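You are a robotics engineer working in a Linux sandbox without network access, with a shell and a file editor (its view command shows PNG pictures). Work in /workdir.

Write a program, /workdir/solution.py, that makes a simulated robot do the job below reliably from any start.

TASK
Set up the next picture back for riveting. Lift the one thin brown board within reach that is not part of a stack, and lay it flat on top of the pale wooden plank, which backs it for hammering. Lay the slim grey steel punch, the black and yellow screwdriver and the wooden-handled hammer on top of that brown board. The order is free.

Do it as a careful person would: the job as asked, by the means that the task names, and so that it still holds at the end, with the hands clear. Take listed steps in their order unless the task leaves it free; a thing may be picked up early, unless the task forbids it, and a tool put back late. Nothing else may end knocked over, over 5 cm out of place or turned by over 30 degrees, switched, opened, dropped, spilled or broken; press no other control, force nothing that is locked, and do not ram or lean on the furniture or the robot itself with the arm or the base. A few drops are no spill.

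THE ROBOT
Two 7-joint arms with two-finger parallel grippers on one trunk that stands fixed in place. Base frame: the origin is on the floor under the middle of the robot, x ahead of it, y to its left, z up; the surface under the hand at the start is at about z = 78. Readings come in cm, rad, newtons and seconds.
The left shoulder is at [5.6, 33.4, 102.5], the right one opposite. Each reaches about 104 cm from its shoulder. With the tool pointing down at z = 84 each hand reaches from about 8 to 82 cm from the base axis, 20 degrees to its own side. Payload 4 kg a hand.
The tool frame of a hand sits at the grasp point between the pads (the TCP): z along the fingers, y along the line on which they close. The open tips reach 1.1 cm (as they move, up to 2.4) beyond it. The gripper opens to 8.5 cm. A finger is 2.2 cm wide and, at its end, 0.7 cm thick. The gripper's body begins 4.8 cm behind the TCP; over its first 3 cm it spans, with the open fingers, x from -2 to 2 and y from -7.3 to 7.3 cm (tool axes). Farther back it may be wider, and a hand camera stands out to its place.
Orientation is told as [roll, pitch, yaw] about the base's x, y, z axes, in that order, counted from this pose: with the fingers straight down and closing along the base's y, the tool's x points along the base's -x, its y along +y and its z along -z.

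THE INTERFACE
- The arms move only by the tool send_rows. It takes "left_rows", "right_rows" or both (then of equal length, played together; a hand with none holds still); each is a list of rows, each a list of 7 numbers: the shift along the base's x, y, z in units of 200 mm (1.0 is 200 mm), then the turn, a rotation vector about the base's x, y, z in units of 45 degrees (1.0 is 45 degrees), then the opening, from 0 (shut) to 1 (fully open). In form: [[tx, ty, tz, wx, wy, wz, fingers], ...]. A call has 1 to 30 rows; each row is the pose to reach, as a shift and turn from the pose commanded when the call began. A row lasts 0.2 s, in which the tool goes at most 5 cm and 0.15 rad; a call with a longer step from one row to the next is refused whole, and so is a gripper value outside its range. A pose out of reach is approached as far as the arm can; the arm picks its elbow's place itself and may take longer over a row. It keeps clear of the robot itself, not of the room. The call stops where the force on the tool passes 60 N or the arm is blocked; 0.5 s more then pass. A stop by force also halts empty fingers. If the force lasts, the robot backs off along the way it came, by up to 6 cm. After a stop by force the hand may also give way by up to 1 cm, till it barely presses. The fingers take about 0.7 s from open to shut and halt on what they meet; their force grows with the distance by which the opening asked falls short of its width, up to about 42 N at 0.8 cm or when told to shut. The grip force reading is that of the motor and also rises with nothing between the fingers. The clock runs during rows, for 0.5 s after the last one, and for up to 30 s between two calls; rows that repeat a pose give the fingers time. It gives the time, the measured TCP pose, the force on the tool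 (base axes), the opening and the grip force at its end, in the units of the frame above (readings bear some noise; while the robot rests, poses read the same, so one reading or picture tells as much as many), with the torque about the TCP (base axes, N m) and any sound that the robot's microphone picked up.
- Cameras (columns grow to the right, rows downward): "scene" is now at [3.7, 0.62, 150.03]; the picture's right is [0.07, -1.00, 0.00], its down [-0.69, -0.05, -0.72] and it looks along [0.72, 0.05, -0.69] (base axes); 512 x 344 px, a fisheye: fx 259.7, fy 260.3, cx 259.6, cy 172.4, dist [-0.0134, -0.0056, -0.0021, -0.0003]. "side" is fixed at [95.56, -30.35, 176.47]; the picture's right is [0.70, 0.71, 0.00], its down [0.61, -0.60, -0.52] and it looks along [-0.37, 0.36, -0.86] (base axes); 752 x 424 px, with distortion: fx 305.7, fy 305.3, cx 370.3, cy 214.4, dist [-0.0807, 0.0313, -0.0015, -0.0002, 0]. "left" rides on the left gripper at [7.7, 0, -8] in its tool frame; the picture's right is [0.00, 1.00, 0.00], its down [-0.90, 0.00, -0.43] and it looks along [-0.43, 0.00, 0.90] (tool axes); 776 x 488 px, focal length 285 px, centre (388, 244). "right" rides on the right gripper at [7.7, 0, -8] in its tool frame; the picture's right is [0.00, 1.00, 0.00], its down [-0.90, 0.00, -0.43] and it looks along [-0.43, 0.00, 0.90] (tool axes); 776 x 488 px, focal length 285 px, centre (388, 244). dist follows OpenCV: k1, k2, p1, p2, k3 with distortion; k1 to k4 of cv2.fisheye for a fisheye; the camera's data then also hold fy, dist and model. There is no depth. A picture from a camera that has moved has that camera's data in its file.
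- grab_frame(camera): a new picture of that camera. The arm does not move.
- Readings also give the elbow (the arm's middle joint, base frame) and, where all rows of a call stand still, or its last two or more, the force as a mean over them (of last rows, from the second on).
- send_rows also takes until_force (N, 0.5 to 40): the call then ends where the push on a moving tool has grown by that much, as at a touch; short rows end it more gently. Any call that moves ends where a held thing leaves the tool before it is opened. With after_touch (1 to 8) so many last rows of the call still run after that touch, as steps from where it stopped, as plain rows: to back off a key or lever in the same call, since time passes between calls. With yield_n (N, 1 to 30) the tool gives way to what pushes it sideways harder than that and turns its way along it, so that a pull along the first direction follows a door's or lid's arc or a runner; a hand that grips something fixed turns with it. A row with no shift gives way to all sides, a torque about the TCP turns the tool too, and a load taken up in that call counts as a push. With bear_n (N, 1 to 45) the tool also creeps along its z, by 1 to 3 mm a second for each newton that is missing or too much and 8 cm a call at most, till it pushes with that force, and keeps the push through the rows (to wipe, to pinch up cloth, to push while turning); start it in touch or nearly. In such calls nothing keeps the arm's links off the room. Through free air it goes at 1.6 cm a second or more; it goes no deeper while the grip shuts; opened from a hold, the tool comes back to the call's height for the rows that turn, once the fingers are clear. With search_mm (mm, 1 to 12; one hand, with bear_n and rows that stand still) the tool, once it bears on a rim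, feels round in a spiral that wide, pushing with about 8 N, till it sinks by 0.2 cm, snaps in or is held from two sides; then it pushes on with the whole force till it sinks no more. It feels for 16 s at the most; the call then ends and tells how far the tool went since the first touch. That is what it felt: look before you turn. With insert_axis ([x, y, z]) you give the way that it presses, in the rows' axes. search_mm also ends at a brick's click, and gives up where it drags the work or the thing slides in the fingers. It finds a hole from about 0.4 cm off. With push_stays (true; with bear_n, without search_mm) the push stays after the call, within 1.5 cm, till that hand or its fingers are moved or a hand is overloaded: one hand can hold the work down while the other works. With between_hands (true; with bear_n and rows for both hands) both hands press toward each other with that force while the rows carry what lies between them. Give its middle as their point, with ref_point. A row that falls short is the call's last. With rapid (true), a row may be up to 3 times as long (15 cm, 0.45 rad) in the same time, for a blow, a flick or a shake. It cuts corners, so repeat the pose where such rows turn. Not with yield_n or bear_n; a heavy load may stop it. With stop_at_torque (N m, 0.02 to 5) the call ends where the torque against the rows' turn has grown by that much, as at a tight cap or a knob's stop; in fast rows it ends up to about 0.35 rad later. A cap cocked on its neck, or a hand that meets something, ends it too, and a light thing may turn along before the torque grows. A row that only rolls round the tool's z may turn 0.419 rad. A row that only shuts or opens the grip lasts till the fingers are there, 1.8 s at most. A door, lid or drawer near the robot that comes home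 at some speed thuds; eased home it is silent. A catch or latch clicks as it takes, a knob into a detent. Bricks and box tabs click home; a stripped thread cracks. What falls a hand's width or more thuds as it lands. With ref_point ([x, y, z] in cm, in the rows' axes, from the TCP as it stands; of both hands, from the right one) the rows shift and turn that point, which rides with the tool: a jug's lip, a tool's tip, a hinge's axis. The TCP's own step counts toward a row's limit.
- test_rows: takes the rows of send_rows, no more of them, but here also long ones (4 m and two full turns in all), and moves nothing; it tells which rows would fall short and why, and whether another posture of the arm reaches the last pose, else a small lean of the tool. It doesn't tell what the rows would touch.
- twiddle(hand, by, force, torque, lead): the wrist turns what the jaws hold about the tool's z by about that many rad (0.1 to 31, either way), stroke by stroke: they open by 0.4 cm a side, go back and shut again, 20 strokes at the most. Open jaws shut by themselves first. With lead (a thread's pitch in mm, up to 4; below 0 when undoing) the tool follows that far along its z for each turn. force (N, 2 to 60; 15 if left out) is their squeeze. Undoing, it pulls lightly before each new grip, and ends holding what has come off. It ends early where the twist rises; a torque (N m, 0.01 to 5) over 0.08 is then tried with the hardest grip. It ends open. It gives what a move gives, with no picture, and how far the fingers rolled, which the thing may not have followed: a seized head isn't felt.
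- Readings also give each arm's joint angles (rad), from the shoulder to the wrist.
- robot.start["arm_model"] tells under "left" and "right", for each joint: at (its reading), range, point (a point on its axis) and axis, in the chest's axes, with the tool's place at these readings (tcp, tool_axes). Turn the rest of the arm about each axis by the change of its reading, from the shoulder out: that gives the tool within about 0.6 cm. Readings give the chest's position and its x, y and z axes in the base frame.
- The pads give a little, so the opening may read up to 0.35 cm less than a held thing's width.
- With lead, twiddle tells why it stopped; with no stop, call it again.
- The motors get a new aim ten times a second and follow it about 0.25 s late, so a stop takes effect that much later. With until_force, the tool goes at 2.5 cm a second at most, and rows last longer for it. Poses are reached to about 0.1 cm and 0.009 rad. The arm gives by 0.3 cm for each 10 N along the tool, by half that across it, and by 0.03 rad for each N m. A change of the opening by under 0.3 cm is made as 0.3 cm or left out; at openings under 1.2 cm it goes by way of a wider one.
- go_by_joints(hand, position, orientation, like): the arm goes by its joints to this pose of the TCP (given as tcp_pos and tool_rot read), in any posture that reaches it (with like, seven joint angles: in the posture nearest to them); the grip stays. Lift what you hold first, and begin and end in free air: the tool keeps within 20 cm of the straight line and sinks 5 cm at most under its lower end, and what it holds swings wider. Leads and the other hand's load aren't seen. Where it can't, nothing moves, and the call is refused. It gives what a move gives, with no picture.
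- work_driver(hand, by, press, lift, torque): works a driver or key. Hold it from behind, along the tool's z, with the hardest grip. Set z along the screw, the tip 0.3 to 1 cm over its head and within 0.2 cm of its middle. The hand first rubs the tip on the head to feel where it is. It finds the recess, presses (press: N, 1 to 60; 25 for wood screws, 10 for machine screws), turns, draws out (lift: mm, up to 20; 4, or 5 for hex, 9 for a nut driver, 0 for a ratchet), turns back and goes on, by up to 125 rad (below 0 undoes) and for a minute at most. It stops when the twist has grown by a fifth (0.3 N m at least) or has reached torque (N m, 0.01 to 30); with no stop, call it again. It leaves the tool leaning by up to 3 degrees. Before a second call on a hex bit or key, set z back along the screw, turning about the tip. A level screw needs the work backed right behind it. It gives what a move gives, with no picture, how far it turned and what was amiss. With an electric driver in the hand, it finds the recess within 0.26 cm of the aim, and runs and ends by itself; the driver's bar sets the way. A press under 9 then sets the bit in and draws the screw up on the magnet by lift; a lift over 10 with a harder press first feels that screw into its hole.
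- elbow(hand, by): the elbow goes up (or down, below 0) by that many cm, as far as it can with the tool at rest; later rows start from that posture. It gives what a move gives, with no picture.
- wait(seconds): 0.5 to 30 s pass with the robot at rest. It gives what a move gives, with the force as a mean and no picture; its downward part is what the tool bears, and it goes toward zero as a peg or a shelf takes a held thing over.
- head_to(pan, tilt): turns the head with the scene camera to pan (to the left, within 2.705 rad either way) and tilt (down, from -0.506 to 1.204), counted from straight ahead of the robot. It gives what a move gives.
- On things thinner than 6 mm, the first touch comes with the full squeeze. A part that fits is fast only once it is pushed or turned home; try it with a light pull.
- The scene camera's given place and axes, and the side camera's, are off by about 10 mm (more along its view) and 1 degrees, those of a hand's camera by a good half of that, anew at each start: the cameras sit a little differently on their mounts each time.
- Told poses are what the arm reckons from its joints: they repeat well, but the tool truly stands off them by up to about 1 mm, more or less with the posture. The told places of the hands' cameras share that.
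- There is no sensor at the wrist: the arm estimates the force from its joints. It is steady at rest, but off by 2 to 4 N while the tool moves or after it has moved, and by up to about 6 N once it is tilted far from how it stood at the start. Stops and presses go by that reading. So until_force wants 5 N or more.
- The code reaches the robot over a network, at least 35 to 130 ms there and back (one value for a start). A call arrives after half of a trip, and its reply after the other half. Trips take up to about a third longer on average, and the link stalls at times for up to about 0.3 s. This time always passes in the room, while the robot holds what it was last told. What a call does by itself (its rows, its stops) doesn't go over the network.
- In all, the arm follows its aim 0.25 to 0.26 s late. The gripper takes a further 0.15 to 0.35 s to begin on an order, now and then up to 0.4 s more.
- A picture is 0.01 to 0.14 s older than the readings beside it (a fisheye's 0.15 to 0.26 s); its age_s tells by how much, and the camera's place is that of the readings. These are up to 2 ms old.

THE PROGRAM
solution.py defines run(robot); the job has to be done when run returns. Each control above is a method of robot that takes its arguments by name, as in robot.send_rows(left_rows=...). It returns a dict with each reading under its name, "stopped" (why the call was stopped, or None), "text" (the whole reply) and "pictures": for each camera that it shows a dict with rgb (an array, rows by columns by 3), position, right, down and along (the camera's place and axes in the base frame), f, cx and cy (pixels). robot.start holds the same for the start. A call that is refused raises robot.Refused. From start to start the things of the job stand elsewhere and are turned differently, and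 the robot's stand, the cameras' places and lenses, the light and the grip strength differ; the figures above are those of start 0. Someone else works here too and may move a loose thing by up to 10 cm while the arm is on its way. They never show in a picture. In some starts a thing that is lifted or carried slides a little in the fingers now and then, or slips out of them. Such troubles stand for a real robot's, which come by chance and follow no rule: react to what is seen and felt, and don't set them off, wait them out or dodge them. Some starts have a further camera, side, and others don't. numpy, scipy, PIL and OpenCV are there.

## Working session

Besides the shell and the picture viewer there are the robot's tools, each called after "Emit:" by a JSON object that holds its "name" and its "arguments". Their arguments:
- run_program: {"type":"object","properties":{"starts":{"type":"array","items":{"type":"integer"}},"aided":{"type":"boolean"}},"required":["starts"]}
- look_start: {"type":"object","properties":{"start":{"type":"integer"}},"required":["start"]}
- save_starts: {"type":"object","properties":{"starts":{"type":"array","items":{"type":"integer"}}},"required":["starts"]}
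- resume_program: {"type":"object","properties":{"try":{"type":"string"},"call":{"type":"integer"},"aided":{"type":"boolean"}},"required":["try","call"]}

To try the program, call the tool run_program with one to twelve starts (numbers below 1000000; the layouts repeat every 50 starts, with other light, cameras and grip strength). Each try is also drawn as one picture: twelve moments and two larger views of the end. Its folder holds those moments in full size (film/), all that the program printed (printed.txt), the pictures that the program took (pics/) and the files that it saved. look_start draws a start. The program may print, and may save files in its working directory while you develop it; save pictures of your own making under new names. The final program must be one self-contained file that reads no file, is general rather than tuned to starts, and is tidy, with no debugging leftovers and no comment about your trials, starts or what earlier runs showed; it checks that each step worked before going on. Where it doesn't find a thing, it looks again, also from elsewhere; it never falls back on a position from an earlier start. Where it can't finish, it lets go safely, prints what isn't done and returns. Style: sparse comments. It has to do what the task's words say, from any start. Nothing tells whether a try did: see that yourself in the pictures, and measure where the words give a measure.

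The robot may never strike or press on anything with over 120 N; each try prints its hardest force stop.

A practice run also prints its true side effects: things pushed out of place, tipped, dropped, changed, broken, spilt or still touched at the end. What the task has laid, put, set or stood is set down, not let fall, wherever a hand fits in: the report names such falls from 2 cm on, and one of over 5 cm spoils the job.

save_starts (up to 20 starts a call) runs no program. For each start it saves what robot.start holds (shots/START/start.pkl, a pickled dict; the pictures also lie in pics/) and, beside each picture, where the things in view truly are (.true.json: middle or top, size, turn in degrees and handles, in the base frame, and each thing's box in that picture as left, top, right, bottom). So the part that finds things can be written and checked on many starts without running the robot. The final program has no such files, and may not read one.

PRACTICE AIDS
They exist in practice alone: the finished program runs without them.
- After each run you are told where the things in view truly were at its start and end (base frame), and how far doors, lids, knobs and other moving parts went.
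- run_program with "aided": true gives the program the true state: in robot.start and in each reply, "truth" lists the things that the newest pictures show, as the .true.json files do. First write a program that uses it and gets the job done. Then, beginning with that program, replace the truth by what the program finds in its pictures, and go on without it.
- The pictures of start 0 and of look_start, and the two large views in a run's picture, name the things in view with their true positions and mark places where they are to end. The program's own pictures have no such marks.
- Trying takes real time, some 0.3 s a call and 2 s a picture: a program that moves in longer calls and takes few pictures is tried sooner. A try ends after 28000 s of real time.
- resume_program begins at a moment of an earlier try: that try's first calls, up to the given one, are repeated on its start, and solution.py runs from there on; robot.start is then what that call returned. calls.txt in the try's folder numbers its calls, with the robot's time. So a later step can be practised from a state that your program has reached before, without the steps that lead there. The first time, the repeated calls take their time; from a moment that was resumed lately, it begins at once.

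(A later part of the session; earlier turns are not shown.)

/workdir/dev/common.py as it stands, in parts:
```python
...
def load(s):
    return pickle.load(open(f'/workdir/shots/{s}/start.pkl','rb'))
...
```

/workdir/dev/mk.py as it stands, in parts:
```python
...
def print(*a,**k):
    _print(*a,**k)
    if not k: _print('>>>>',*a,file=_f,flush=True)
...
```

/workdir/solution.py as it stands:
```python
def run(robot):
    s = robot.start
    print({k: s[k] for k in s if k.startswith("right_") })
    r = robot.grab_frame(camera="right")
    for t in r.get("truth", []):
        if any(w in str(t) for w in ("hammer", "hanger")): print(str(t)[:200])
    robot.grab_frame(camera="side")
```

Emit:
{"name": "resume_program", "arguments": {"try": "035_start134", "call": 115, "aided": true}}

```text
start 134: the program ran to its end; ended at 183 s after 2 calls; force stops 0; side effects: hanger on the floor; hanger was pushed out of place; hammer was let fall 4 cm into its place; picture: runs/037_start134/film.png
truly, at the start (base frame, cm): work board middle [72.0, 23.0, 87.4], turned -90.0 degrees; scrap plank middle [44.1, 25.3, 78.6], turned -93.0 degrees; nail punch middle [32.6, -24.5, 78.5], turned 103.0 degrees; screwdriver middle [98.3, -12.8, 78.9], turned -54.0 degrees; hammer middle [82.6, -7.8, 79.2], turned -71.0 degrees; hand cleaner tub middle [72.0, 23.0, 82.5], turned -90.0 degrees; picture hanger middle [71.3, 0.7, 78.1], turned -150.0 degrees; ink pad middle [64.0, 59.0, 78.8], turned -90.0 degrees
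truly, at the end (base frame, cm): work board middle [44.4, 25.3, 79.3], turned -94.0 degrees; scrap plank middle [44.1, 25.3, 78.6], turned -93.0 degrees; nail punch middle [32.6, -24.5, 78.5], turned 103.0 degrees; screwdriver middle [98.3, -12.8, 78.9], turned -54.0 degrees; hammer middle [76.1, -10.3, 79.2], turned -98.0 degrees; lid middle [72.0, 23.0, 86.8], turned -90.0 degrees; hand cleaner tub middle [72.0, 23.0, 82.5], turned -90.0 degrees; picture hanger middle [90.0, -34.7, 79.3], turned 147.0 degrees; tile shard middle [91.2, 21.7, 77.5], turned -90.0 degrees; picture hanger ring middle [90.6, -35.7, 80.0], turned to 26.7 degrees (shut 0.0, open 100.0); picture hanger middle [88.5, -37.2, 79.2], turned -125.0 degrees; picture hanger middle [91.9, -36.0, 79.8], turned -90.0 degrees; wooden caddy middle [88.0, -42.3, 81.2], turned -66.0 degrees; mortar crumb middle [83.7, 30.9, 77.6], turned -90.0 degrees; paint brush middle [39.0, 80.0, 78.8], turned -82.0 degrees
truly, parts that move: picture hanger ring turns from 0 (shut) to 100 (open) degrees: -2.9 at the start, -2.9 to -2.9 on the way, -2.9 at the end; picture hanger ring turns from 0 (shut) to 100 (open) degrees: 26.7 at the start, 26.7 to 26.7 on the way, 26.7 at the end; picture hanger ring turns from 0 (shut) to 100 (open) degrees: 26.7 at the start, 26.7 to 26.7 on the way, 26.7 at the end
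{'right_tcp_pos': [74.45, -6.25, 86.73], 'right_tool_rot': [0.007, 1.016, -1.646], 'right_wrist_force': [-0.8, 0.3, -0.8], 'right_torque': [0.23, 0.02, -0.18], 'right_grip_width': 0.0, 'right_finger_force': 24.8, 'right_joint angles': [-0.052, 1.19, -0.161, 0.901, -0.967, 1.176, 1.946], 'right_elbow': [44.9, -35.6, 118.19]}
{'name': 'hammer', 'centre': [76.1, -10.3, 79.2], 'size': [23.4, 8.4, 2.4], 'yaw': -98.0, 'tilt': 2, 'foot_top_z': [77.8, 80.5], 'handles': [[75.3, -14.7, 79.1]]}
{'name': 'picture hanger', 'centre': [90.0, -34.7, 79.3], 'size': [1.1, 1.8, 0.3], 'yaw': 147.0, 'tilt': 18, 'foot_top_z': [78.9, 79.7]}
{'name': 'picture hanger ring', 'centre': [90.6, -35.7, 80.0], 'moves': 'turns', 'axis': [-0.93, 0.23, -0.28], 'pivot': [90.4, -36.6, 80.0], 'now': 26.7, 'shut_open': [0.0, 100.0]}
{'name': 'picture hanger', 'centre': [88.5, -37.2, 79.2], 'size': [1.1, 1.8, 0.3], 'yaw': -125.0, 'tilt': 26, 'foot_top_z': [78.7, 79.7]}
{'name': 'picture hanger', 'centre': [91.9, -36.0, 79.8], 'size': [1.1, 1.8, 0.3], 'yaw': -90.0, 'tilt': 172, 'foot_top_z': [79.5, 80.0]}
```

```bash
cd /workdir; cp dev/final_034.py solution.py; cat dev/p1_arm.py; cat dev/mkx.py; cat dev/x1.py; cat dev/lg.sh
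```

```text
# ---------------------------------------------------------------- the arm

def tip_depth(width):
    """How far the finger tips reach beyond the TCP at this opening."""
    return np.sqrt(5.75 ** 2 - (3.7 - (FULL_OPEN - width) / 2) ** 2) - 3.3


@functools.lru_cache(None)
def hand_spheres(width):
    """The hand and wrist as spheres (x, y, z, radius) in the tool frame."""
    tip, half = tip_depth(width), width / 2
    knuckle = np.array([np.interp(width, [0, 4, FULL_OPEN], [5.5, 6.05, 6.2]),
                        np.interp(width, [0, 4, FULL_OPEN], [-6.35, -7.3, -8.7])])
    joint = np.array([half + 2.55, tip - 5.1])
    balls = []
    for side in (-1, 1):
        for x in (-0.75, 0.75):
            balls += [(x, side * (half + 0.35), tip - d, 0.35) for d in (0.3, 1.2, 2.2, 3.3)]
            balls.append((x * 1.7, side * (half + 0.8), tip - 4.5, 0.7))
            for s in (0, 0.5, 1):
                y, z = joint + s * (knuckle - joint)
                balls.append((x, side * y, z, 0.7))
        balls.append((0, side * 2.4, -8.0, 2.3))
        balls.append((5.3, side * 2.6, -15.5, 2.4))
    balls += [(8.1, 0, -9.9, 2.0), (-4.0, 0, -10.1, 2.4), (0, 0, -31.0, 5.6)]
    balls += [(0, 0, z, 4.0) for z in (-13.0, -17.0, -21.0, -25.0)]
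    return np.array(balls)


class Arm:
    def __init__(self, robot, hand):
        self.robot, self.hand = robot, hand
        model = robot.start["arm_model"][hand]
        chest = np.array(robot.start["chest axes"]).T
        origin = np.array(robot.start["chest position"])
        self.q0 = np.array(model["at"])
        self.low, self.high = np.array(model["range"]).T
        self.points = np.array(model["point"]) @ chest.T + origin
        self.axes = np.array([unit(a) for a in np.array(model["axis"]) @ chest.T])
        self.tcp0 = chest @ np.array(model["tcp"]) + origin
        self.tool0 = chest @ np.array(model["tool_axes"]).T
        tcp, self.upright, joints, axes = self.forward(np.zeros(7))
        self.shoulder = np.array([joints[0, 0], joints[0, 1], joints[1, 2]])
        self.upper, self.fore, self.wrist = np.diff([joints[1, 2], joints[3, 2], joints[5, 2], tcp[2]])
        self.signs = np.sign(axes[:, 1] + axes[:, 2])
        self.width = robot.start[hand + "_grip_width"]
        self.note(robot.start)

    def forward(self, q):
        rot, shift, points, axes = np.eye(3), np.zeros(3), [], []
        for point, axis, angle in zip(self.points, self.axes, q - self.q0):
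            points.append(rot @ point + shift)
            axes.append(rot @ axis)
            step = turn(axis * angle)
            shift = shift + rot @ (point - step @ point)
            rot = rot @ step
        return rot @ self.tcp0 + shift, rot @ self.tool0, np.array(points), np.array(axes)

    def posture(self, p, rot, like=None, slack=1.0):
        """Elbow-up joint angles for a pose, or None if it is not well within the joints' ranges."""
        to_wrist = p - self.wrist * rot[:, 2] - self.shoulder
        span = np.linalg.norm(to_wrist)
        if not 27.5 <= span <= self.upper + self.fore - slack:
            return None
        bend = np.arccos((span ** 2 - self.upper ** 2 - self.fore ** 2) / (2 * self.upper * self.fore))
        swing = bearing(to_wrist)
        drop = np.arccos(to_wrist[2] / span) - np.arcsin(self.fore * np.sin(bend) / span)
        m = turn([0, -drop - bend, 0]) @ turn([0, 0, -swing]) @ rot @ self.upright.T
        roll = np.arctan2(m[1, 2], m[0, 2])
        total = np.arctan2(m[1, 0] - m[0, 1], m[0, 0] + m[1, 1])
        flex = np.arccos(np.clip(m[2, 2], -1, 1))
        options = [wrap(self.signs * [swing, drop, 0, bend, a, b, total - a])
                   for a, b in ((roll, flex), (roll + np.pi, -flex))]
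        margin = np.array([0.2, 0.2, 0.2, 0, 0.3, 0.1, 0.2])
        options = [q for q in options if np.all((q > self.low + margin) & (q < self.high - margin))]
        like = np.array([0, 0, 0, 0, 0, 1.0, 0]) if like is None else like
        return min(options, key=lambda q: np.sum((q - like)[4:] ** 2 * [2, 2, 1]), default=None)

    def balls(self):
        """The whole arm as it stands."""
        joints = self.forward(self.q)[2]
        links = np.pad([self.shoulder - UP * 14, self.shoulder, joints[3], joints[5], self.p - self.rot[:, 2] * 4],
                       ((0, 0), (0, 1)), constant_values=6.0)
        return np.vstack([chain(a, b, 3.0) for a, b in zip(links, links[1:])])

    def note(self, reply, goal=None):
        """Keep a reply's readings, and tell whether the hand arrived at the goal."""
        read = lambda name: np.array(reply[f"{self.hand}_{name}"])
        self.q, self.gap, self.stopped = read("joint angles"), float(read("grip_width")), reply.get("stopped")
        LOG(vars(self).update(force=read("wrist_force"), torque=read("torque")))
        self.at = read("tcp_pos"), Rotation.from_euler("xyz", read("tool_rot")).as_matrix() @ DOWN
        self.p, self.rot = self.at
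        if goal is None or self.stopped:
            return False
        if np.linalg.norm(goal[0] - self.p) > 0.7 or np.linalg.norm(turn_of(goal[1] @ self.rot.T)) > 0.07:
            return False
        self.p, self.rot = goal
        return True

    def play(self, poses, width=None, **options):
        if width is not None:
            self.width = width
        opening = float(np.clip(self.width / FULL_OPEN, 0, 1))
        for first in range(0, len(poses), 30):
            part = poses[first:first + 30]
            rows = [[*((p - self.p) / 20).tolist(), *(turn_of(r @ self.rot.T) / (45 * DEG)).tolist(), opening]
                    for p, r in part]
            if not self.note(self.robot.send_rows(**{self.hand + "_rows": rows}, **options), part[-1]):
                return False
        return True

    def line(self, p, rot=None, step=3.5, swing=0.12, **options):
        rot = self.rot if rot is None else rot
        return self.play(straight(self.p, self.rot, np.asarray(p, float), rot, step, swing), **options)

    def grip(self, width):
        self.play([(self.p, self.rot)] * 3, width)

    def sweep(self, q, p, rot, lift=0.0):
        """Poses along an even turn of the joints from here to q, arched by `lift` and bent to end at the pose."""
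        shares = np.linspace(0, 1, int(max(np.abs(q - self.q).max(), 3 * lift) / 0.02) + 3)
        arch = np.array([0, -self.signs[1] * lift, 0, 0, 0, 0, 0])
        raw = [self.forward(self.q + (q - self.q) * k + arch * np.sin(np.pi * k) ** 0.7)[:2] for k in shares]
        (p0, r0), (p1, r1) = raw[0], raw[-1]
        w0, w1 = turn_of(self.rot @ r0.T), turn_of(rot @ r1.T)
        fine = [(a + (self.p - p0) * (1 - k) + (p - p1) * k, turn(w0 * (1 - k) + w1 * k) @ r)
                for k, (a, r) in zip(shares, raw)]
        poses, last = [], fine[0]
        for before, (a, r) in zip(fine, fine[1:]):
            if np.linalg.norm(a - last[0]) > 4.0 or np.linalg.norm(turn_of(r @ last[1].T)) > 0.13:
                poses.append(before)
                last = before
        return poses + [(p, rot)]

    def settle(self, q, p, rot):
        """Take the planned posture, if the arm has picked another."""
        if np.abs(self.q - q)[:4].max() < 0.25 and np.linalg.norm(self.p - p) < 0.1:
            return True
        angles = Rotation.from_matrix(rot @ DOWN).as_euler("xyz")
        LOG("settle", self.p, self.q, "->", p, q)
        try:
            reply = self.robot.go_by_joints(hand=self.hand, position=p.tolist(), orientation=angles.tolist(),
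                                            like=q.tolist())
        except self.robot.Refused:
            return np.linalg.norm(self.p - p) < 0.1
        self.note(reply)
        LOG("settled", self.p, self.q, self.stopped, reply["text"][:200].replace("\n", " "))
        return self.line(p, rot)
import sys,subprocess
subprocess.run(['python','/workdir/dev/mk.py'])
open('/workdir/solution.py','a').write('\n'+open(sys.argv[1]).read())
def run(robot):
    arm=Arm(robot,'right'); thing=Thing('hammer',np.array([98.6,0.7,78.]),322*DEG); pinch=Pinch('hammer',-3.5,52*DEG,0); skew=50*DEG
    def show(t):
        print(t,arm.at[0],arm.gap,arm.force,arm.torque,arm.stopped)
    p,rot=pinch.pose(thing,skew); print(p,arm.p)
    arm.line(p+UP*3.5,rot,step=2.0); arm.line(p+UP*0.2,step=0.5,until_force=9); show('down')
    arm.play([(p-UP*1.0,rot)]*3,0); show('shut')
    robot.wait(seconds=0.5); robot.grab_frame(camera='right')
    arm.play([(p-UP*1.0,rot)]*3,0); show('shut')
#!/bin/bash
# usage: lg.sh run start [pattern]
grep -v "travel True" /workdir/runs/$1_start$2/log.txt | grep -E "${3:-.}" | cut -c1-${4:-170}
```

```bash
cd /workdir; ls runs | sed 's/_start.*//' | uniq -c | tr '\n' ';'; echo; for d in runs/0*; do if [ -f $d/solution.py ] && grep -q "too weak" $d/solution.py; then echo $d; fi; done | head -3; cat runs/03[345]*/printed.txt runs/028*/printed.txt | grep Trying | sed 's/hammer\|screwdriver\|punch/X/' | sort | uniq -c; python - <<'E'
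import json,glob
for f in glob.glob('/workdir/shots/12/pics/*scene*.true.json')+glob.glob('/workdir/shots/12/pics/*right*.true.json'):
    d=json.load(open(f))
    d=d if isinstance(d,list) else d.get('things',d)
    for t in d:
        if t['name'] in('screwdriver','wooden caddy','hammer'): print(t['name'],t['centre'],t['yaw'],t['size'])
E
```

```text
      1 003;      1 004;      1 005;     12 006;      2 007;      4 008;     12 009;      2 010;      6 011;      8 012;      1 013;      1 014;      1 015;      8 016;      8 017;     10 018;     10 019;     12 020;     12 021;     10 022;      2 023;      3 025;      1 026;      1 027;     10 028;      3 029;      1 030;      1 031;      1 032;     12 033;     12 034;     12 035;      1 036;      1 037;
runs/016_start10
runs/016_start20
runs/016_start24
     18 Trying again: found no way to move the X.
     22 Trying again: the X did not come along.
     13 Trying again: the X is no longer between the fingers.
     25 Trying again: the X is not plain to see where it seemed to be.
      5 Trying again: the X left the fingers.
      1 Trying again: the fingers did not close on the X.
      1 Trying again: the hand did not get to the X.
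     10 Trying again: the move was cut short.
screwdriver [91.1, -18.7, 78.9] 65.0 [18.8, 1.7, 1.7]
hammer [71.6, -19.6, 79.2] -173.0 [23.4, 8.4, 2.4]
screwdriver [91.1, -18.7, 78.9] 65.0 [18.8, 1.7, 1.7]
hammer [71.6, -19.6, 79.2] -173.0 [23.4, 8.4, 2.4]
```

```bash
cd /workdir/runs; ls -d 01[2-5]*; for d in 013* 014* 015*; do echo == $d; cut -c1-220 $d/printed.txt | head -24; done; tail -22 015*/solution.py
```

```text
012_start1
012_start12
012_start13
012_start18
012_start20
012_start21
012_start3
012_start5
013_start20
014_start20
015_start20
== 013_start20
span -1.2772853126189432 -1.3340737215874583 -0.788809635959538
goal [97.6  -6.73 80.37]
   [97.56, -6.86, 84.45] [0.007, 0.904, -3.131] [ 0.38  1.39  0.08  0.39  0.46  0.56 -0.68] [-2.0, -0.6, -1.4] ["right joints allow a turn about the tool's z of: [2.443, -3.84]"]
   [97.59, -6.72, 83.81] [0.007, 0.904, -3.131] [ 0.38  1.4   0.08  0.38  0.46  0.55 -0.69] [-1.4, -1.9, -1.3] ["right joints allow a turn about the tool's z of: [2.443, -3.84]"]
   [97.6, -6.74, 81.0] [0.004, 0.9, -3.131] [ 0.38  1.44  0.09  0.37  0.46  0.52 -0.71] [-0.4, -2.7, 0.3] ["right joints allow a turn about the tool's z of: [2.443, -3.84]"]
   [97.69, -6.65, 80.04] [0.0, 0.909, 3.14] [ 0.39  1.46  0.12  0.36  0.46  0.52 -0.74] [-3.7, -3.1, 4.4] ["right joints allow a turn about the tool's z of: [2.443, -3.84]"]
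   [97.57, -6.73, 80.46] [-0.002, 0.904, 3.14] [ 0.39  1.45  0.11  0.38  0.46  0.51 -0.74] [-1.2, -1.9, -1.1] ["right joints allow a turn about the tool's z of: [2.443, -3.84]"]
   [97.69, -6.76, 80.69] [-0.007, 0.909, 3.133] [ 0.39  1.45  0.11  0.38  0.46  0.51 -0.74] [-0.8, -2.3, 1.8] ["right joints allow a turn about the tool's z of: [2.443, -3.84]"]
   [97.6, -6.63, 82.67] [-0.003, 0.904, 3.14] [ 0.39  1.42  0.1   0.38  0.45  0.54 -0.7 ] [-2.6, -1.4, -3.5] ["right joints allow a turn about the tool's z of: [2.443, -3.84]"]
lift True
[97.54, -6.74, 82.52]
   [97.23, -6.76, 83.1] [0.012, 0.89, -3.131] [ 0.39  1.4   0.09  0.39  0.45  0.56 -0.69] [-1.7, -1.1, -4.3] ["right joints allow a turn about the tool's z of: [2.443, -3.84]"]
lift False
   [95.69, -7.41, 85.75] [0.009, 0.897, -3.135] [ 0.39  1.28  0.08  0.59  0.54  0.48 -0.78] [-1.1, -0.9, -5.2] ["right joints allow a turn about the tool's z of: [2.793, -4.014]"]
back True
   [98.02, -6.61, 83.06] [-0.016, 0.922, 3.131] [ 0.38  1.42  0.05  0.37  0.52  0.53 -0.73] [-2.3, -0.4, -3.4] ["right joints allow a turn about the tool's z of: [2.443, -3.84]"]
down False
   [96.87, -6.95, 81.94] [0.004, 0.909, 3.14] [ 0.39  1.39  0.09  0.48  0.53  0.48 -0.8 ] [-0.5, -0.5, -3.1] ["right joints allow a turn about the tool's z of: [2.618, -4.014]"]
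lift back True
   [97.61, -6.72, 80.64] [0.0, 0.913, 3.136] [ 0.39  1.44  0.08  0.39  0.52  0.51 -0.77] [-1.9, 0.4, 0.1] ["right joints allow a turn about the tool's z of: [2.443, -3.84]"]
down True
   [97.54, -6.74, 80.59] [0.003, 0.904, -3.14] [ 0.38  1.45  0.07  0.38  0.52  0.52 -0.75] [-1.7, 0.1, -1.1] ["right joints allow a turn about the tool's z of: [2.443, -3.84]"]
== 014_start20
[-3.05 -2.2  -3.05  0.03 -3.05 -2.04 -3.05] [3.05 2.2  3.05 2.53 3.05 2.04 3.05] 42.077976768149455 31.425463569225172 30.95001552041478
2.0 True [0.01 0.03 0.03] 0.463 True [ 0.   -0.02  0.  ] True [0.   0.01 0.  ]
1.6 True [-0.07  0.05  0.01] 0.422 True [ 0.05 -0.03 -0.02] True [ 0.01  0.03 -0.01]
1.3 True [-0.07  0.01 -0.1 ] 0.386 True [-0.04  0.    0.04] True [-0.03  0.04  0.  ]
1.0 True [-0.08  0.01  0.06] 0.339 True [-0.01  0.02 -0.05] True [-0.03  0.06  0.03]
0.7 True [-0.03  0.03 -0.06] 0.274 True [-0.    0.07  0.01] True [0.05 0.02 0.03]
0.4 True [-0.04  0.   -0.03] 0.216 True [-0.04  0.01 -0.02] True [ 0.01 -0.03  0.  ]
None time_s: 31.8
left_tcp_pos: [31.13, 57.05, 109.44]
left_tool_rot: [0.0, 0.002, 0.0]
left_wrist_force: [-2.3, 0.6, -0.2]
left_torque: [-0.11, -0.25, -0.02]
left_grip_width: 8.53
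left_finger_force: 0.0
left_joint angles: [-0.714, 0.086, 0.058, 1.614, -0.003, 1.443, -2.37]
left_elbow: [8.41, 35.81, 144.41]
right_tcp_pos: [103.44, -32.99, 92.02]
right_tool_rot: [0.002, 0.909, 3.142]
right_wrist_force: [-0.9, 0.1, -1.9]
right_torque: [0.02, -0.43, -0.1]
right_grip_width: 5.13
right_finger_force: 0.0
right_joint angles: [0.0, 1.447, -0.052, 0.021, 0.056, 0.764, -0.003]
right_elbow: [47.71, -33.6, 107.71]
== 015_start20
   200.9 [97.27, -6.97, 80.91] [ 0.39  1.44  0.12  0.38  0.42  0.54 -0.7 ] [-0.6, -0.9, -4.1] None []
2 False
[80.99, 81.02, 81.04, 81.06]
   208.1 [96.78, -6.99, 81.91] [ 0.39  1.42  0.11  0.36  0.4   0.6  -0.65] [-0.9, -0.8, -4.0] stopped in row 4 (right hand): the arm was blocked; the commanded pose is now the measured one ['stops so far: 1', 'stopped in
6.5 False
[81.51, 81.39, 81.44, 81.5]
   214.4 [97.59, -6.71, 82.29] [ 0.39  1.42  0.13  0.39  0.42  0.52 -0.7 ] [-1.9, -1.0, -4.9] None ['stops so far: 1']
2 True
[82.24, 82.26, 82.29, 82.32]
   222.1 [96.72, -7.02, 82.23] [ 0.39  1.41  0.12  0.38  0.4   0.59 -0.66] [-2.1, -1.5, -4.1] stopped in row 7 (right hand): the arm was blocked; the commanded pose is now the measured one ['stops so far: 2', 'stopped in
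6.5 False
[81.74, 81.82, 81.87, 81.8]
   228.5 [97.6, -6.68, 80.75] [ 0.4   1.44  0.16  0.39  0.41  0.5  -0.73] [-2.0, 0.8, -2.2] None ['stops so far: 2']
0.3 True
[80.74, 80.74, 80.75, 80.74]
   235.4 [97.58, -6.7, 80.73] [ 0.4   1.44  0.16  0.4   0.42  0.49 -0.74] [-1.4, 0.8, -1.1] None ['stops so far: 2']

def run(robot):
    robot.start.update(KEEP)
    arm=Arm(robot,'right'); room=Room([],[],BENCH+10)
    thing=Thing('hammer',np.array([95.1,-6.0,78.0]),168*DEG); pinch=Pinch('hammer',-3.5,52*DEG,np.pi); skew=12*DEG
    p,rot=pinch.pose(thing,skew)
    orig=robot.send_rows
    class R:
        Refused=robot.Refused
        def __getattr__(s,k): return getattr(robot,k)
        def send_rows(s,**k):
            r=orig(**k); print('  ',r['time_s'],r['right_tcp_pos'],np.round(r['right_joint angles'],2),r['right_wrist_force'],r['stopped'],[l[:200] for l in r['text'].splitlines() if not l.startswith(('left_','right_','time','chest','head','right joints','left joints'))]); return r
    arm.line(np.r_[arm.p[:2],BENCH+30])
    travel(arm,room,p+UP*12,rot,5.8)
    arm.line(p+UP*4.5,step=2.5)
    rise=grasp(arm,thing,pinch,skew)
    arm.robot=R()
    for z,step in ((2,0.7),(6.5,1.5),(2,1.0),(6.5,0.7),(0.3,0.7)):
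        print(z,arm.line(p+UP*z,rot,step=step))
        print([robot.wait(seconds=0.5)['right_tcp_pos'][2] for _ in range(4)]); arm.note(robot.wait(seconds=0.5))
    arm.grip(4)
```

```bash
cd /workdir/dev; cat world.py; cat batch.sh cat.py; grep -v " ok" b2.txt | grep -E "FAIL|HIT" | cut -c1-220 | head -30; nproc
```

```text
"""Offline run of the job logic on random layouts; perception is stubbed by the truth."""
import os; os.environ['OMP_NUM_THREADS']=os.environ['OPENBLAS_NUM_THREADS']='1'
from common import *
import stub,sys,time,io,contextlib,traceback
cv2.setNumThreads(1)
S=build('p0_head','p1_arm','p2_cam','p3a_stereo','p3b_slab','p3c_tool','p4_plan','p5_move','p6_job'); D=S.DEG
POOL=list(pickle.load(open('/workdir/dev/tops.pkl','rb')).values())
S.Thing.__repr__=lambda t:'%s(%.1f %.1f %.1f %d)'%(t.name,*t.at,round(t.yaw/D))
S.Pinch.__repr__=lambda t:'pinch(%.1f lean %d face %d)'%(t.offset,round(t.lean/D),round(t.facing/D))
def fixed(o):
    b=stub.box; tub=b(o+[72,23],12,12,9.3); tub=tub[np.hypot(*(tub[:,:2]-o-[72,23]).T)<5.1]
    return dict(tub=tub,caddy=np.vstack([b(o+[88,-42],19.1,18.7,4.8,-66*D),b(o+[88,-42],1.2,18.7,6.5,-66*D)]),ink=b(o+[64,59],14.4,11,1.6),stack=b(o+[72,-73],25,31,13),
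      far=b(o+[126,-8],20,36,10),brush=b(o+[39,80],3.5,18.5,1.7),glue=b(o+[39,96],4.2,6.6,17.5),stamp=b(o+[60,85],3.2,6.2,7.8),
      lump=b(o+[80,57],3.7,5.8,2.1),lump2=b(o+[94,54],5,7,3),bowl=b(o+[104,-60],10,12,4.5),rim=b(o+[22,-66],28,3,1.4))
FIX0=fixed(np.zeros(2)); LOW0=np.vstack([v[v[:,2]<80.2] for v in FIX0.values()]); TREE0=S.cKDTree(LOW0[:,:2])
def sample(seed):
    if seed<50:
        T=stub.things_of(S,truth(seed)); return T
    r=np.random.default_rng(seed); o=np.array([r.choice([-5,0,0,5]),r.choice([0,0,0,-5]),0.]); Z=np.array([0,0,78.])
    T={'board':S.Thing('board',np.array([72,23,87.25])+o,np.pi/2)}
    while 1:
        p=S.Thing('plank',Z+[r.uniform(36,58),r.uniform(0,45),0],r.uniform(0,np.pi)); bl=p.balls()
        if bl[:,0].min()<25 or np.hypot(p.at[0]-72,p.at[1]-23)<22 or TREE0.query(bl[:,:2])[0].min()<2: continue
        if p.at[0]>48 and r.random()<0.5: continue
        if not any(TREE0.query(S.Thing('board',p.at,p.yaw+k).balls()[:,:2])[0].min()>1.5 for k in (0,np.pi/2)): continue
        break
    T['plank']=S.replace(p,at=p.at+o)
    for n,(x0,x1,y0,y1) in (('hammer',(50,100,-38,12)),('screwdriver',(52,105,-36,6)),('punch',(30,72,-48,2))):
        while 1:
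            t=S.Thing(n,Z+[r.uniform(x0,x1),r.uniform(y0,y1),0],r.uniform(-np.pi,np.pi)); bl=t.balls()
            if n=='screwdriver' and t.at[0]<84 and r.random()<0.7: continue
            if TREE0.query(bl[:,:2])[0].min()<3 or p.inset(bl).max()>-3: continue
            t=S.replace(t,at=t.at+o); bl=t.balls()
            if any(S.cKDTree(T[m].balls()[:,:2]).query(bl[:,:2])[0].min()<4.5 for m in S.TOOLS if m in T): continue
            h=t.at+S.heading(t.yaw)*{'hammer':-4.4,'screwdriver':-6.4,'punch':0}[n]
            if np.hypot(h[0]-6,h[1]+33)>99: continue
            T[n]=t; break
    return T
class Hit(Exception): pass
W=types.SimpleNamespace()
def obstacles(skip=()):
    return {**W.fix,**{n:t.balls() for n,t in W.T.items() if n not in skip}}
def check(arm):
    hand=S.carried(S.hand_spheres(round(max(arm.gap,0.3),1)),arm.p,arm.rot); j=arm.forward(arm.q)[2]
    parts={'hand':hand,'fore':S.chain((*j[5],4.6),(*j[3],5.2),3)}
    if W.held and W.held[0] is arm:
        parts['load']=S.carried(W.held[2],arm.p,arm.rot)
    other=W.job_arms['left' if arm.hand=='right' else 'right']
    for part,b in parts.items():
        for n,(tree,ob) in W.trees.items():
            if W.held and n==W.held[1]: continue
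            if n==W.target and part=='hand': continue
            d,i=tree.query(b[:,:3],distance_upper_bound=9); ok=np.isfinite(d)
            if not ok.any(): continue
            g=(d[ok]-b[ok,3]-ob[i[ok],3]).min()
            flat=n=='plank' or (n=='board' and W.T['board'].at[2]<81)
            if flat or (n=='tub' and part=='load' and W.held[1]=='board'): g+=0.75
            if g<W.worst[0]: W.worst=(g,arm.hand[0]+part,n,W.phase,arm.p.round(0).tolist())
        g=(b[:,2]-b[:,3]).min()-78+0.9
        if g<W.worst[0]: W.worst=(g,arm.hand[0]+part,'bench',W.phase,arm.p.round(0).tolist())
    mine,ob=arm.balls()[5:],other.balls()
    g=(np.linalg.norm(mine[:,None,:3]-ob[None,:,:3],axis=2)).min()-11
    if g<W.worst[0]: W.worst=(g,arm.hand[0]+'arm','other arm',W.phase,arm.p.round(0).tolist())
def retree():
    for n,t in W.T.items():
        b=t.balls(); W.trees[n]=(S.cKDTree(b[:,:3]),b)
def play(self,poses,width=None,**o):
    if width is not None: self.width=width
    self.stopped=None
    if not (W.held and W.held[0] is self and self.width==0): self.gap=self.width
    for p,rot in poses:
        if o.get('until_force') and not W.held and (lambda b:(b[:,2]-b[:,3]).min())(S.carried(S.hand_spheres(self.gap),p,rot))<78.0:
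            self.stopped='touch'; return False
        q=self.posture(p,rot,self.q,slack=0.0)
        if q is None:
            lo,hi=self.low,self.high; self.low,self.high=lo-9,hi+9; q=self.posture(p,rot,self.q,slack=0.0); self.low,self.high=lo,hi
            W.short+=self.hand=='right' and (q is None or W.phase!='survey')
        if q is not None: self.q=q
        self.p,self.rot=p,rot; self.at=(p,rot); W.rows+=1
        check(self)
    return True
def grip(self,width):
    self.width=width; self.gap=width
    if width==0:
        n=W.target; t=W.T[n]
        if n in S.TOOLS:
            y=self.rot[:,1]; dy=S.wrap(S.bearing(y)+np.pi/2-t.yaw,np.pi); g=t.at+S.heading(t.yaw)*W.pinch.offset
            for k in np.linspace(0,1,6):
                u=S.Thing(n,g-S.heading(t.yaw+dy*k)*W.pinch.offset,t.yaw+dy*k); b=u.balls()
                for m,(tree,ob) in W.trees.items():
                    if m==n or (m=='board' and W.T['board'].at[2]<81 and t.at[2]>79) or (m=='plank' and t.at[2]>79): continue
                    d,i=tree.query(b[:,:3]); gg=(d-b[:,3]-ob[i,3]).min()
                    if gg<W.worst[0]: W.worst=(gg,'sweep '+n,m,W.phase,self.p.round(0).tolist())
            t=u
        self.gap=S.TOOLS[n].thickness if n in S.TOOLS else 0.3
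        loc=lambda b:S.carried(S.carried(b,-self.p,np.eye(3)),np.zeros(3),self.rot.T)
        W.held=(self,n,loc(t.balls()),self.rot.T@(t.at-self.p),self.rot.T@t.axes)
    elif W.held:
        _,n,_,at,ax=W.held; at=self.p+self.rot@at; yaw=S.bearing((self.rot@ax)[:,0]); W.held=None
        if n=='board': W.T[n]=W.laid if W.phase=='lay' else W.T[n]
        else: W.T[n]=S.Thing(n,np.r_[at[:2],79.5 if W.T['board'].at[2]<81 and W.T['board'].inset(at)>0 else 78.],yaw)
        retree()
def settle(self,q,p,rot): self.q=q; return True
S.Arm.play,S.Arm.grip,S.Arm.settle=play,grip,settle
def wrapf(owner,name,before,after=None):
    f=getattr(owner,name)
    def g(*a,**k):
        before(*a,**k); r=f(*a,**k)
        if after: after(*a,**k)
        return r
    setattr(owner,name,g)
def setw(**k): vars(W).update(k)
wrapf(S,'grasp',lambda arm,t,pinch,skew:(setw(target=t.name,pinch=pinch,phase='grasp '+t.name),W.notes.append('%s%s:l%d k%d'%('L' if arm.hand=='left' else '',t.name[0],round(pinch.lean/D),round(skew/D)))))
wrapf(S,'put',lambda arm,room,spot,*a:setw(phase='put '+spot.name+('' if spot.at[2]>79 else ' aside'),asides=W.asides+(spot.at[2]<79)),lambda *a:setw(target=None,phase='after put'))
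wrapf(S.Job,'take_board',lambda *a:setw(target='board',phase='take'))
wrapf(S.Job,'lay_board',lambda j,laid,skew:setw(phase='lay',laid=laid),lambda *a:setw(target=None,phase='laid'))
V=lambda:types.SimpleNamespace(set_mount=lambda m:0,mask_hand=lambda:0,hide_slab=lambda s:0)
S.Job.look=lambda self,camera='right':V()
S.calibrate=lambda v:np.zeros(6); S.align=lambda *a:np.zeros(6)
def tops(self,pairs):
    t=W.tops; W.tops=np.zeros((0,3)); return t
S.Mapper.tops=tops
S.find_slab=lambda name,*a,**k:W.T[name]
def fit_slab(slab,views,**k):
    if W.held: return slab,0.0,0.0
    return W.T[slab.name],1.0,0.0
S.fit_slab=fit_slab
S.refine_tool=lambda t,*a:(0.7,t)
S.Job.sightings=lambda self,name,pairs,around=None:[(0.8-0.08*sum(t.name==name and t.apart(W.T[name])<4 for t in self.failures),W.T[name])]
if hasattr(S.Job,'find_plank'): S.Job.find_plank=lambda *a,**k:W.T['plank']
STARTS={}
def run(seed,verbose=False,T=None):
    T=T or sample(seed); o=T['board'].at[:2]-[72,23]; k=seed%50
    st=STARTS.get(k) or STARTS.setdefault(k,{a:b for a,b in load(k).items() if a!='pictures'})
    fix=fixed(o)
    setw(T=dict(T),fix=fix,trees={n:(S.cKDTree(b[:,:3]),b) for n,b in fix.items()},held=None,target=None,phase='survey',worst=(9,),short=0,rows=0,
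         tops=POOL[seed%len(POOL)]+[*o,0],notes=[],asides=0,laid=None); retree()
    S.LOG=(lambda *a:a[0] and print(*a,file=sys.stderr)) if verbose else (lambda *a:None)
    robot=types.SimpleNamespace(start=st,head_to=lambda **k:0,wait=lambda **k:0,Refused=Hit)
    W.job_arms={}; init=S.Arm.__init__
    def reg(self,r,h): init(self,r,h); W.job_arms[h]=self; self.force=self.torque=None
    S.Arm.__init__=reg
    out=io.StringIO(); t=time.time()
    with contextlib.redirect_stdout(out): S.run(robot)
    S.Arm.__init__=init
    L=out.getvalue().splitlines(); ok=L[-1].startswith('The board')
    b,p=W.T['board'],W.T['plank']; off=np.linalg.norm((b.at-p.at)[:2]) if b.at[2]<81 else -1
    tag='FAIL' if not ok else 'HIT' if W.worst[0]<0 else 'ok'
    return '%d %s off%.0f yaw%d aside%d short%d %s worst %.1f %s %.0fs %s'%(seed,tag,off,b.yaw/D,W.asides,W.short,' '.join(W.notes),W.worst[0],W.worst[1:],time.time()-t,sorted(set(L[:-1])) or '')
if __name__=='__main__':
    a=sys.argv[1:]
    if a[0]=='-v':
        for s in a[1:]: print(sample(int(s))); print(run(int(s),True))
    elif a[0]=='-l':
        for s in a[1:]: print(run(int(s)),flush=True)
    else:
        for s in range(*map(int,a)): print(run(s),flush=True)
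#!/bin/bash
# batch.sh from to name
python world.py $1 $2 2 > /tmp/$3.a 2>&1 &
python world.py $(($1+1)) $2 2 > /tmp/$3.b 2>&1
wait
sort -n /tmp/$3.a /tmp/$3.b > /workdir/dev/$3.txt
awk '{print $2}' /workdir/dev/$3.txt | sort | uniq -c
from world import *
import re
def geo(T,n):
    o=T['board'].at[:2]-[72,23]; t=T[n]; b=t.balls(); F=fixed(o)
    g=t.at+S.heading(t.yaw)*S.TOOLS[n].grips[0]
    near=sorted((round(float((np.linalg.norm(b[:,None,:2]-v[None,::3,:2],axis=2)).min())),k) for k,v in {**F,**{m:T[m].balls() for m in S.TOOLS if m!=n}}.items())[:2]
    f=lambda sh:'%3.0f/%3.0f'%(np.hypot(*(g[:2]-sh)),abs(S.wrap(S.bearing(g[:2]-sh)-t.yaw,np.pi))/D)
    return '%s rel(%3.0f %3.0f) y%4d R%s L%s %s'%(n[0],*(t.at[:2]-o),t.yaw/D,f(np.array([6,-33])),f(np.array([6,33])),near)
if sys.argv[1]=='real':
    R=[]
    for s in range(50):
        T=sample(s)
        for n in S.TOOLS: R.append((s,geo(T,n)))
    for s,g in R:
        d=int(re.search(r'R *(\d+)',g).group(1)); c=int(re.search(r'\[\((\d+)',g).group(1))
        if d>90 or c<7: print(s,g)
else:
  for l in open(sys.argv[1]):
    if ' FAIL ' in l:
        s=int(l.split()[0]); T=sample(s)
        for n in set(re.findall(r'no way to move the (\w+)',l)): print(s,'aside' if 'Stopping' in l else '     ',geo(T,n))
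1012 FAIL off0 yaw115 aside0 short0 p:l0 k0 h:l52 k50 worst -1.8 ('sweep hammer', 'screwdriver', 'grasp hammer', [93.0, -10.0, 80.0]) 8s ['Leaving the screwdriver for now.', 'Trying again: found no way to move the screwd
1015 FAIL off0 yaw86 aside0 short0 h:l35 k0 p:l0 k0 worst 0.5 ('rload', 'board', 'put hammer', [36.0, 1.0, 82.0]) 10s ['Leaving the screwdriver for now.', 'Trying again: found no way to move the screwdriver.', 'Trying ag
1031 FAIL off0 yaw92 aside0 short0 h:l24 k0 p:l35 k0 worst 0.5 ('rload', 'board', 'put hammer', [43.0, 31.0, 82.0]) 21s ['Leaving the screwdriver for now.', 'Trying again: found no way to move the screwdriver.', 'Trying 
1035 FAIL off0 yaw110 aside0 short0 h:l-24 k0 p:l-24 k0 worst 0.5 ('rload', 'board', 'put hammer', [34.0, 37.0, 82.0]) 12s ['Leaving the screwdriver for now.', 'Trying again: found no way to move the screwdriver.', 'Tryi
1046 HIT off0 yaw104 aside0 short0 s:l24 k12 h:l58 k24 p:l0 k0 worst -0.5 ('rhand', 'caddy', 'grasp screwdriver', [87.0, -25.0, 80.0]) 6s 
1048 FAIL off0 yaw107 aside0 short0 s:l45 k24 p:l0 k0 worst 0.8 ('rload', 'board', 'put screwdriver', [52.0, 11.0, 82.0]) 8s ['Leaving the hammer for now.', 'Trying again: found no way to move the hammer.', 'Trying again
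1057 FAIL off0 yaw80 aside0 short0 h:l35 k0 p:l0 k0 worst 0.5 ('rload', 'board', 'put hammer', [48.0, 19.0, 82.0]) 14s ['Leaving the screwdriver for now.', 'Trying again: found no way to move the screwdriver.', 'Trying a
1065 HIT off0 yaw79 aside0 short0 s:l0 k0 h:l52 k-24 p:l0 k0 worst -0.2 ('rhand', 'caddy', 'grasp hammer', [98.0, -30.0, 83.0]) 13s 
1073 FAIL off0 yaw133 aside0 short0 h:l0 k0 p:l12 k0 worst 0.5 ('rload', 'board', 'put hammer', [46.0, 13.0, 82.0]) 23s ['Leaving the screwdriver for now.', 'Trying again: found no way to move the screwdriver.', 'Trying 
1078 HIT off0 yaw79 aside0 short0 p:l0 k0 h:l52 k-42 s:l58 k-56 worst -1.9 ('sweep hammer', 'screwdriver', 'grasp hammer', [92.0, -25.0, 80.0]) 7s ['Leaving the screwdriver for now.', 'Trying again: found no way to move 
1104 FAIL off0 yaw80 aside0 short0 h:l52 k0 p:l0 k0 worst 0.5 ('rload', 'board', 'put hammer', [46.0, -5.0, 82.0]) 12s ['Leaving the screwdriver for now.', 'Trying again: found no way to move the screwdriver.', 'Trying a
1107 FAIL off0 yaw112 aside0 short0 s:l52 k0 p:l0 k0 worst 0.8 ('rload', 'board', 'put screwdriver', [60.0, 4.0, 82.0]) 11s ['Leaving the hammer for now.', 'Trying again: found no way to move the hammer.', 'Trying again:
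1108 FAIL off0 yaw120 aside0 short3 s:l58 k0 h:l0 k0 worst 0.5 ('rload', 'board', 'put hammer', [53.0, 1.0, 82.0]) 16s ['Leaving the punch for now.', 'Trying again: found no way to move the punch.', 'Trying again: the pu
1131 FAIL off0 yaw128 aside0 short0 h:l45 k12 p:l24 k0 worst 0.5 ('rload', 'board', 'put hammer', [40.0, 23.0, 82.0]) 9s ['Leaving the screwdriver for now.', 'Trying again: found no way to move the screwdriver.', 'Trying
1134 HIT off2 yaw86 aside0 short0 h:l52 k-12 p:l0 k0 s:l58 k50 worst -0.4 ('rhand', 'caddy', 'grasp screwdriver', [101.0, -27.0, 80.0]) 3s 
1135 FAIL off0 yaw104 aside0 short0 h:l45 k-24 p:l-12 k0 worst 0.5 ('rload', 'board', 'put hammer', [50.0, 15.0, 82.0]) 7s ['Leaving the screwdriver for now.', 'Trying again: found no way to move the screwdriver.', 'Tryi
2
```

```bash
cd /workdir/dev; rm -rf ../dev_bak_034; mkdir ../dev_bak_034; cp p[0-6]*_*.py world.py ../dev_bak_034/; grep -n "thickness\|\.grips\|holds(" p[0-6]*_*.py | grep -v "p3c_new\|p3c_old" | cut -c1-190; python cat.py b2.txt
```

```text
p0_head.py:108:    thickness: float
p0_head.py:117:        grips=(-6.5, -5.0, -3.5), thickness=2.0, axis_height=1.15, lane=4.8),
p0_head.py:121:        grips=(-5.0, -6.2, -7.4), thickness=1.7, axis_height=0.85, lane=-6.0),
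p0_head.py:124:        grips=(-0.8,), thickness=0.9, axis_height=0.45, lane=-1.8),
p0_head.py:146:        length, width, thickness = SLABS[self.name]
p0_head.py:148:        half = np.full(u.size, thickness / 2)
p3b_slab.py:12:    grid, thickness = Grid(10, 110, -50, 80, 1.0), SLABS[name][2]
p3b_slab.py:22:        points = grid.points(z + thickness)
p3b_slab.py:38:    length, width, thickness = SLABS[name]
p3b_slab.py:43:            points.append(heading(normal) * reach / 2 + heading(normal + np.pi / 2) * s + UP * thickness)
p4_plan.py:66:        tip = tip_depth(tool.thickness)
p4_plan.py:90:    for offset, skew in itertools.product(tool.grips, (0,) if thing.name == "punch" else SKEWS):
p4_plan.py:96:                    + 0.3 * tool.grips.index(offset))
p4_plan.py:100:            for width in (tool.thickness + 1.6, tool.thickness + 2.6, tool.thickness + 3.8, 7.0, FULL_OPEN):
p4_plan.py:118:            cost += crowding(room.gap(along(poses, hand_spheres(TOOLS[spot.name].thickness + 1.4))), 0.5, 1.5)
p4_plan.py:146:        support = plank.inset(at + heading(spot.yaw) * tool.grips[0])
p4_plan.py:156:    length, _, thickness = SLABS["board"]
p4_plan.py:157:    return board.at + board.axes @ [-length / 2, 0, thickness / 2] + rot[:, 2] * (1.0 - 1.1 * abs(np.tan(skew))), rot
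p5_move.py:55:def holds(arm, name):
p5_move.py:56:    thickness = TOOLS[name].thickness if name in TOOLS else SLABS[name][2]
p5_move.py:58:    return max(0.12, thickness - 0.5) < arm.gap < thickness + 0.6
p5_move.py:64:    shorter = (tip_depth(TOOLS[thing.name].thickness) - tip_depth(arm.width)) * np.cos(pinch.lean)
p5_move.py:73:    need(holds(arm, thing.name), f"the fingers did not close on the {thing.name}")
p5_move.py:85:        need(not arm.stopped and holds(arm, name), f"the {name} did not come along")
p5_move.py:97:    need(holds(arm, spot.name), f"the {spot.name} left the fingers")
p5_move.py:98:    arm.grip(TOOLS[spot.name].thickness + 1.4)
p6_job.py:128:            balls, middle = thing.balls(), thing.at + heading(thing.yaw) * TOOLS[name].grips[0]
p6_job.py:293:        need(holds(arm, "board"), "the fingers did not close on the board")
p6_job.py:300:        need(arrived and holds(self.arm, "board"), "the board did not come along")
p6_job.py:324:             and holds(arm, "board"), "the board did not get down")
p6_job.py:333:        if arm.width == 0 and holds(arm, "board"):
1012       s rel(103  -9) y  92 R 99/ 81 L108/ 62 [(7, 'hammer'), (13, 'far')]
1015       s rel(104 -24) y -87 R 99/ 84 L111/ 59 [(9, 'caddy'), (13, 'far')]
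1031       s rel(101 -32) y -43 R 97/ 46 L115/ 11 [(4, 'caddy'), (15, 'far')]
1035       s rel( 99 -30) y 110 R 90/ 68 L113/ 32 [(5, 'caddy'), (16, 'bowl')]
1048       h rel( 93   6) y 107 R 95/ 87 L 95/ 52 [(8, 'screwdriver'), (15, 'tub')]
1057       s rel( 92 -25) y 137 R 95/ 45 L113/  9 [(3, 'caddy'), (13, 'hammer')]
1073       s rel(105 -29) y  50 R 96/ 50 L116/ 85 [(4, 'caddy'), (6, 'far')]
1104       s rel(102 -31) y -33 R 97/ 37 L114/  1 [(4, 'caddy'), (13, 'far')]
1107       h rel( 93  -3) y 120 R 98/ 74 L104/ 36 [(7, 'screwdriver'), (15, 'far')]
1108       p rel( 72 -41) y  83 R 71/ 89 L103/ 50 [(4, 'caddy'), (13, 'stack')]
1131       s rel(103 -28) y  74 R 96/ 74 L116/ 71 [(5, 'caddy'), (8, 'hammer')]
1135       s rel( 93  -2) y -66 R 97/ 88 L 95/ 48 [(6, 'hammer'), (19, 'tub')]
```

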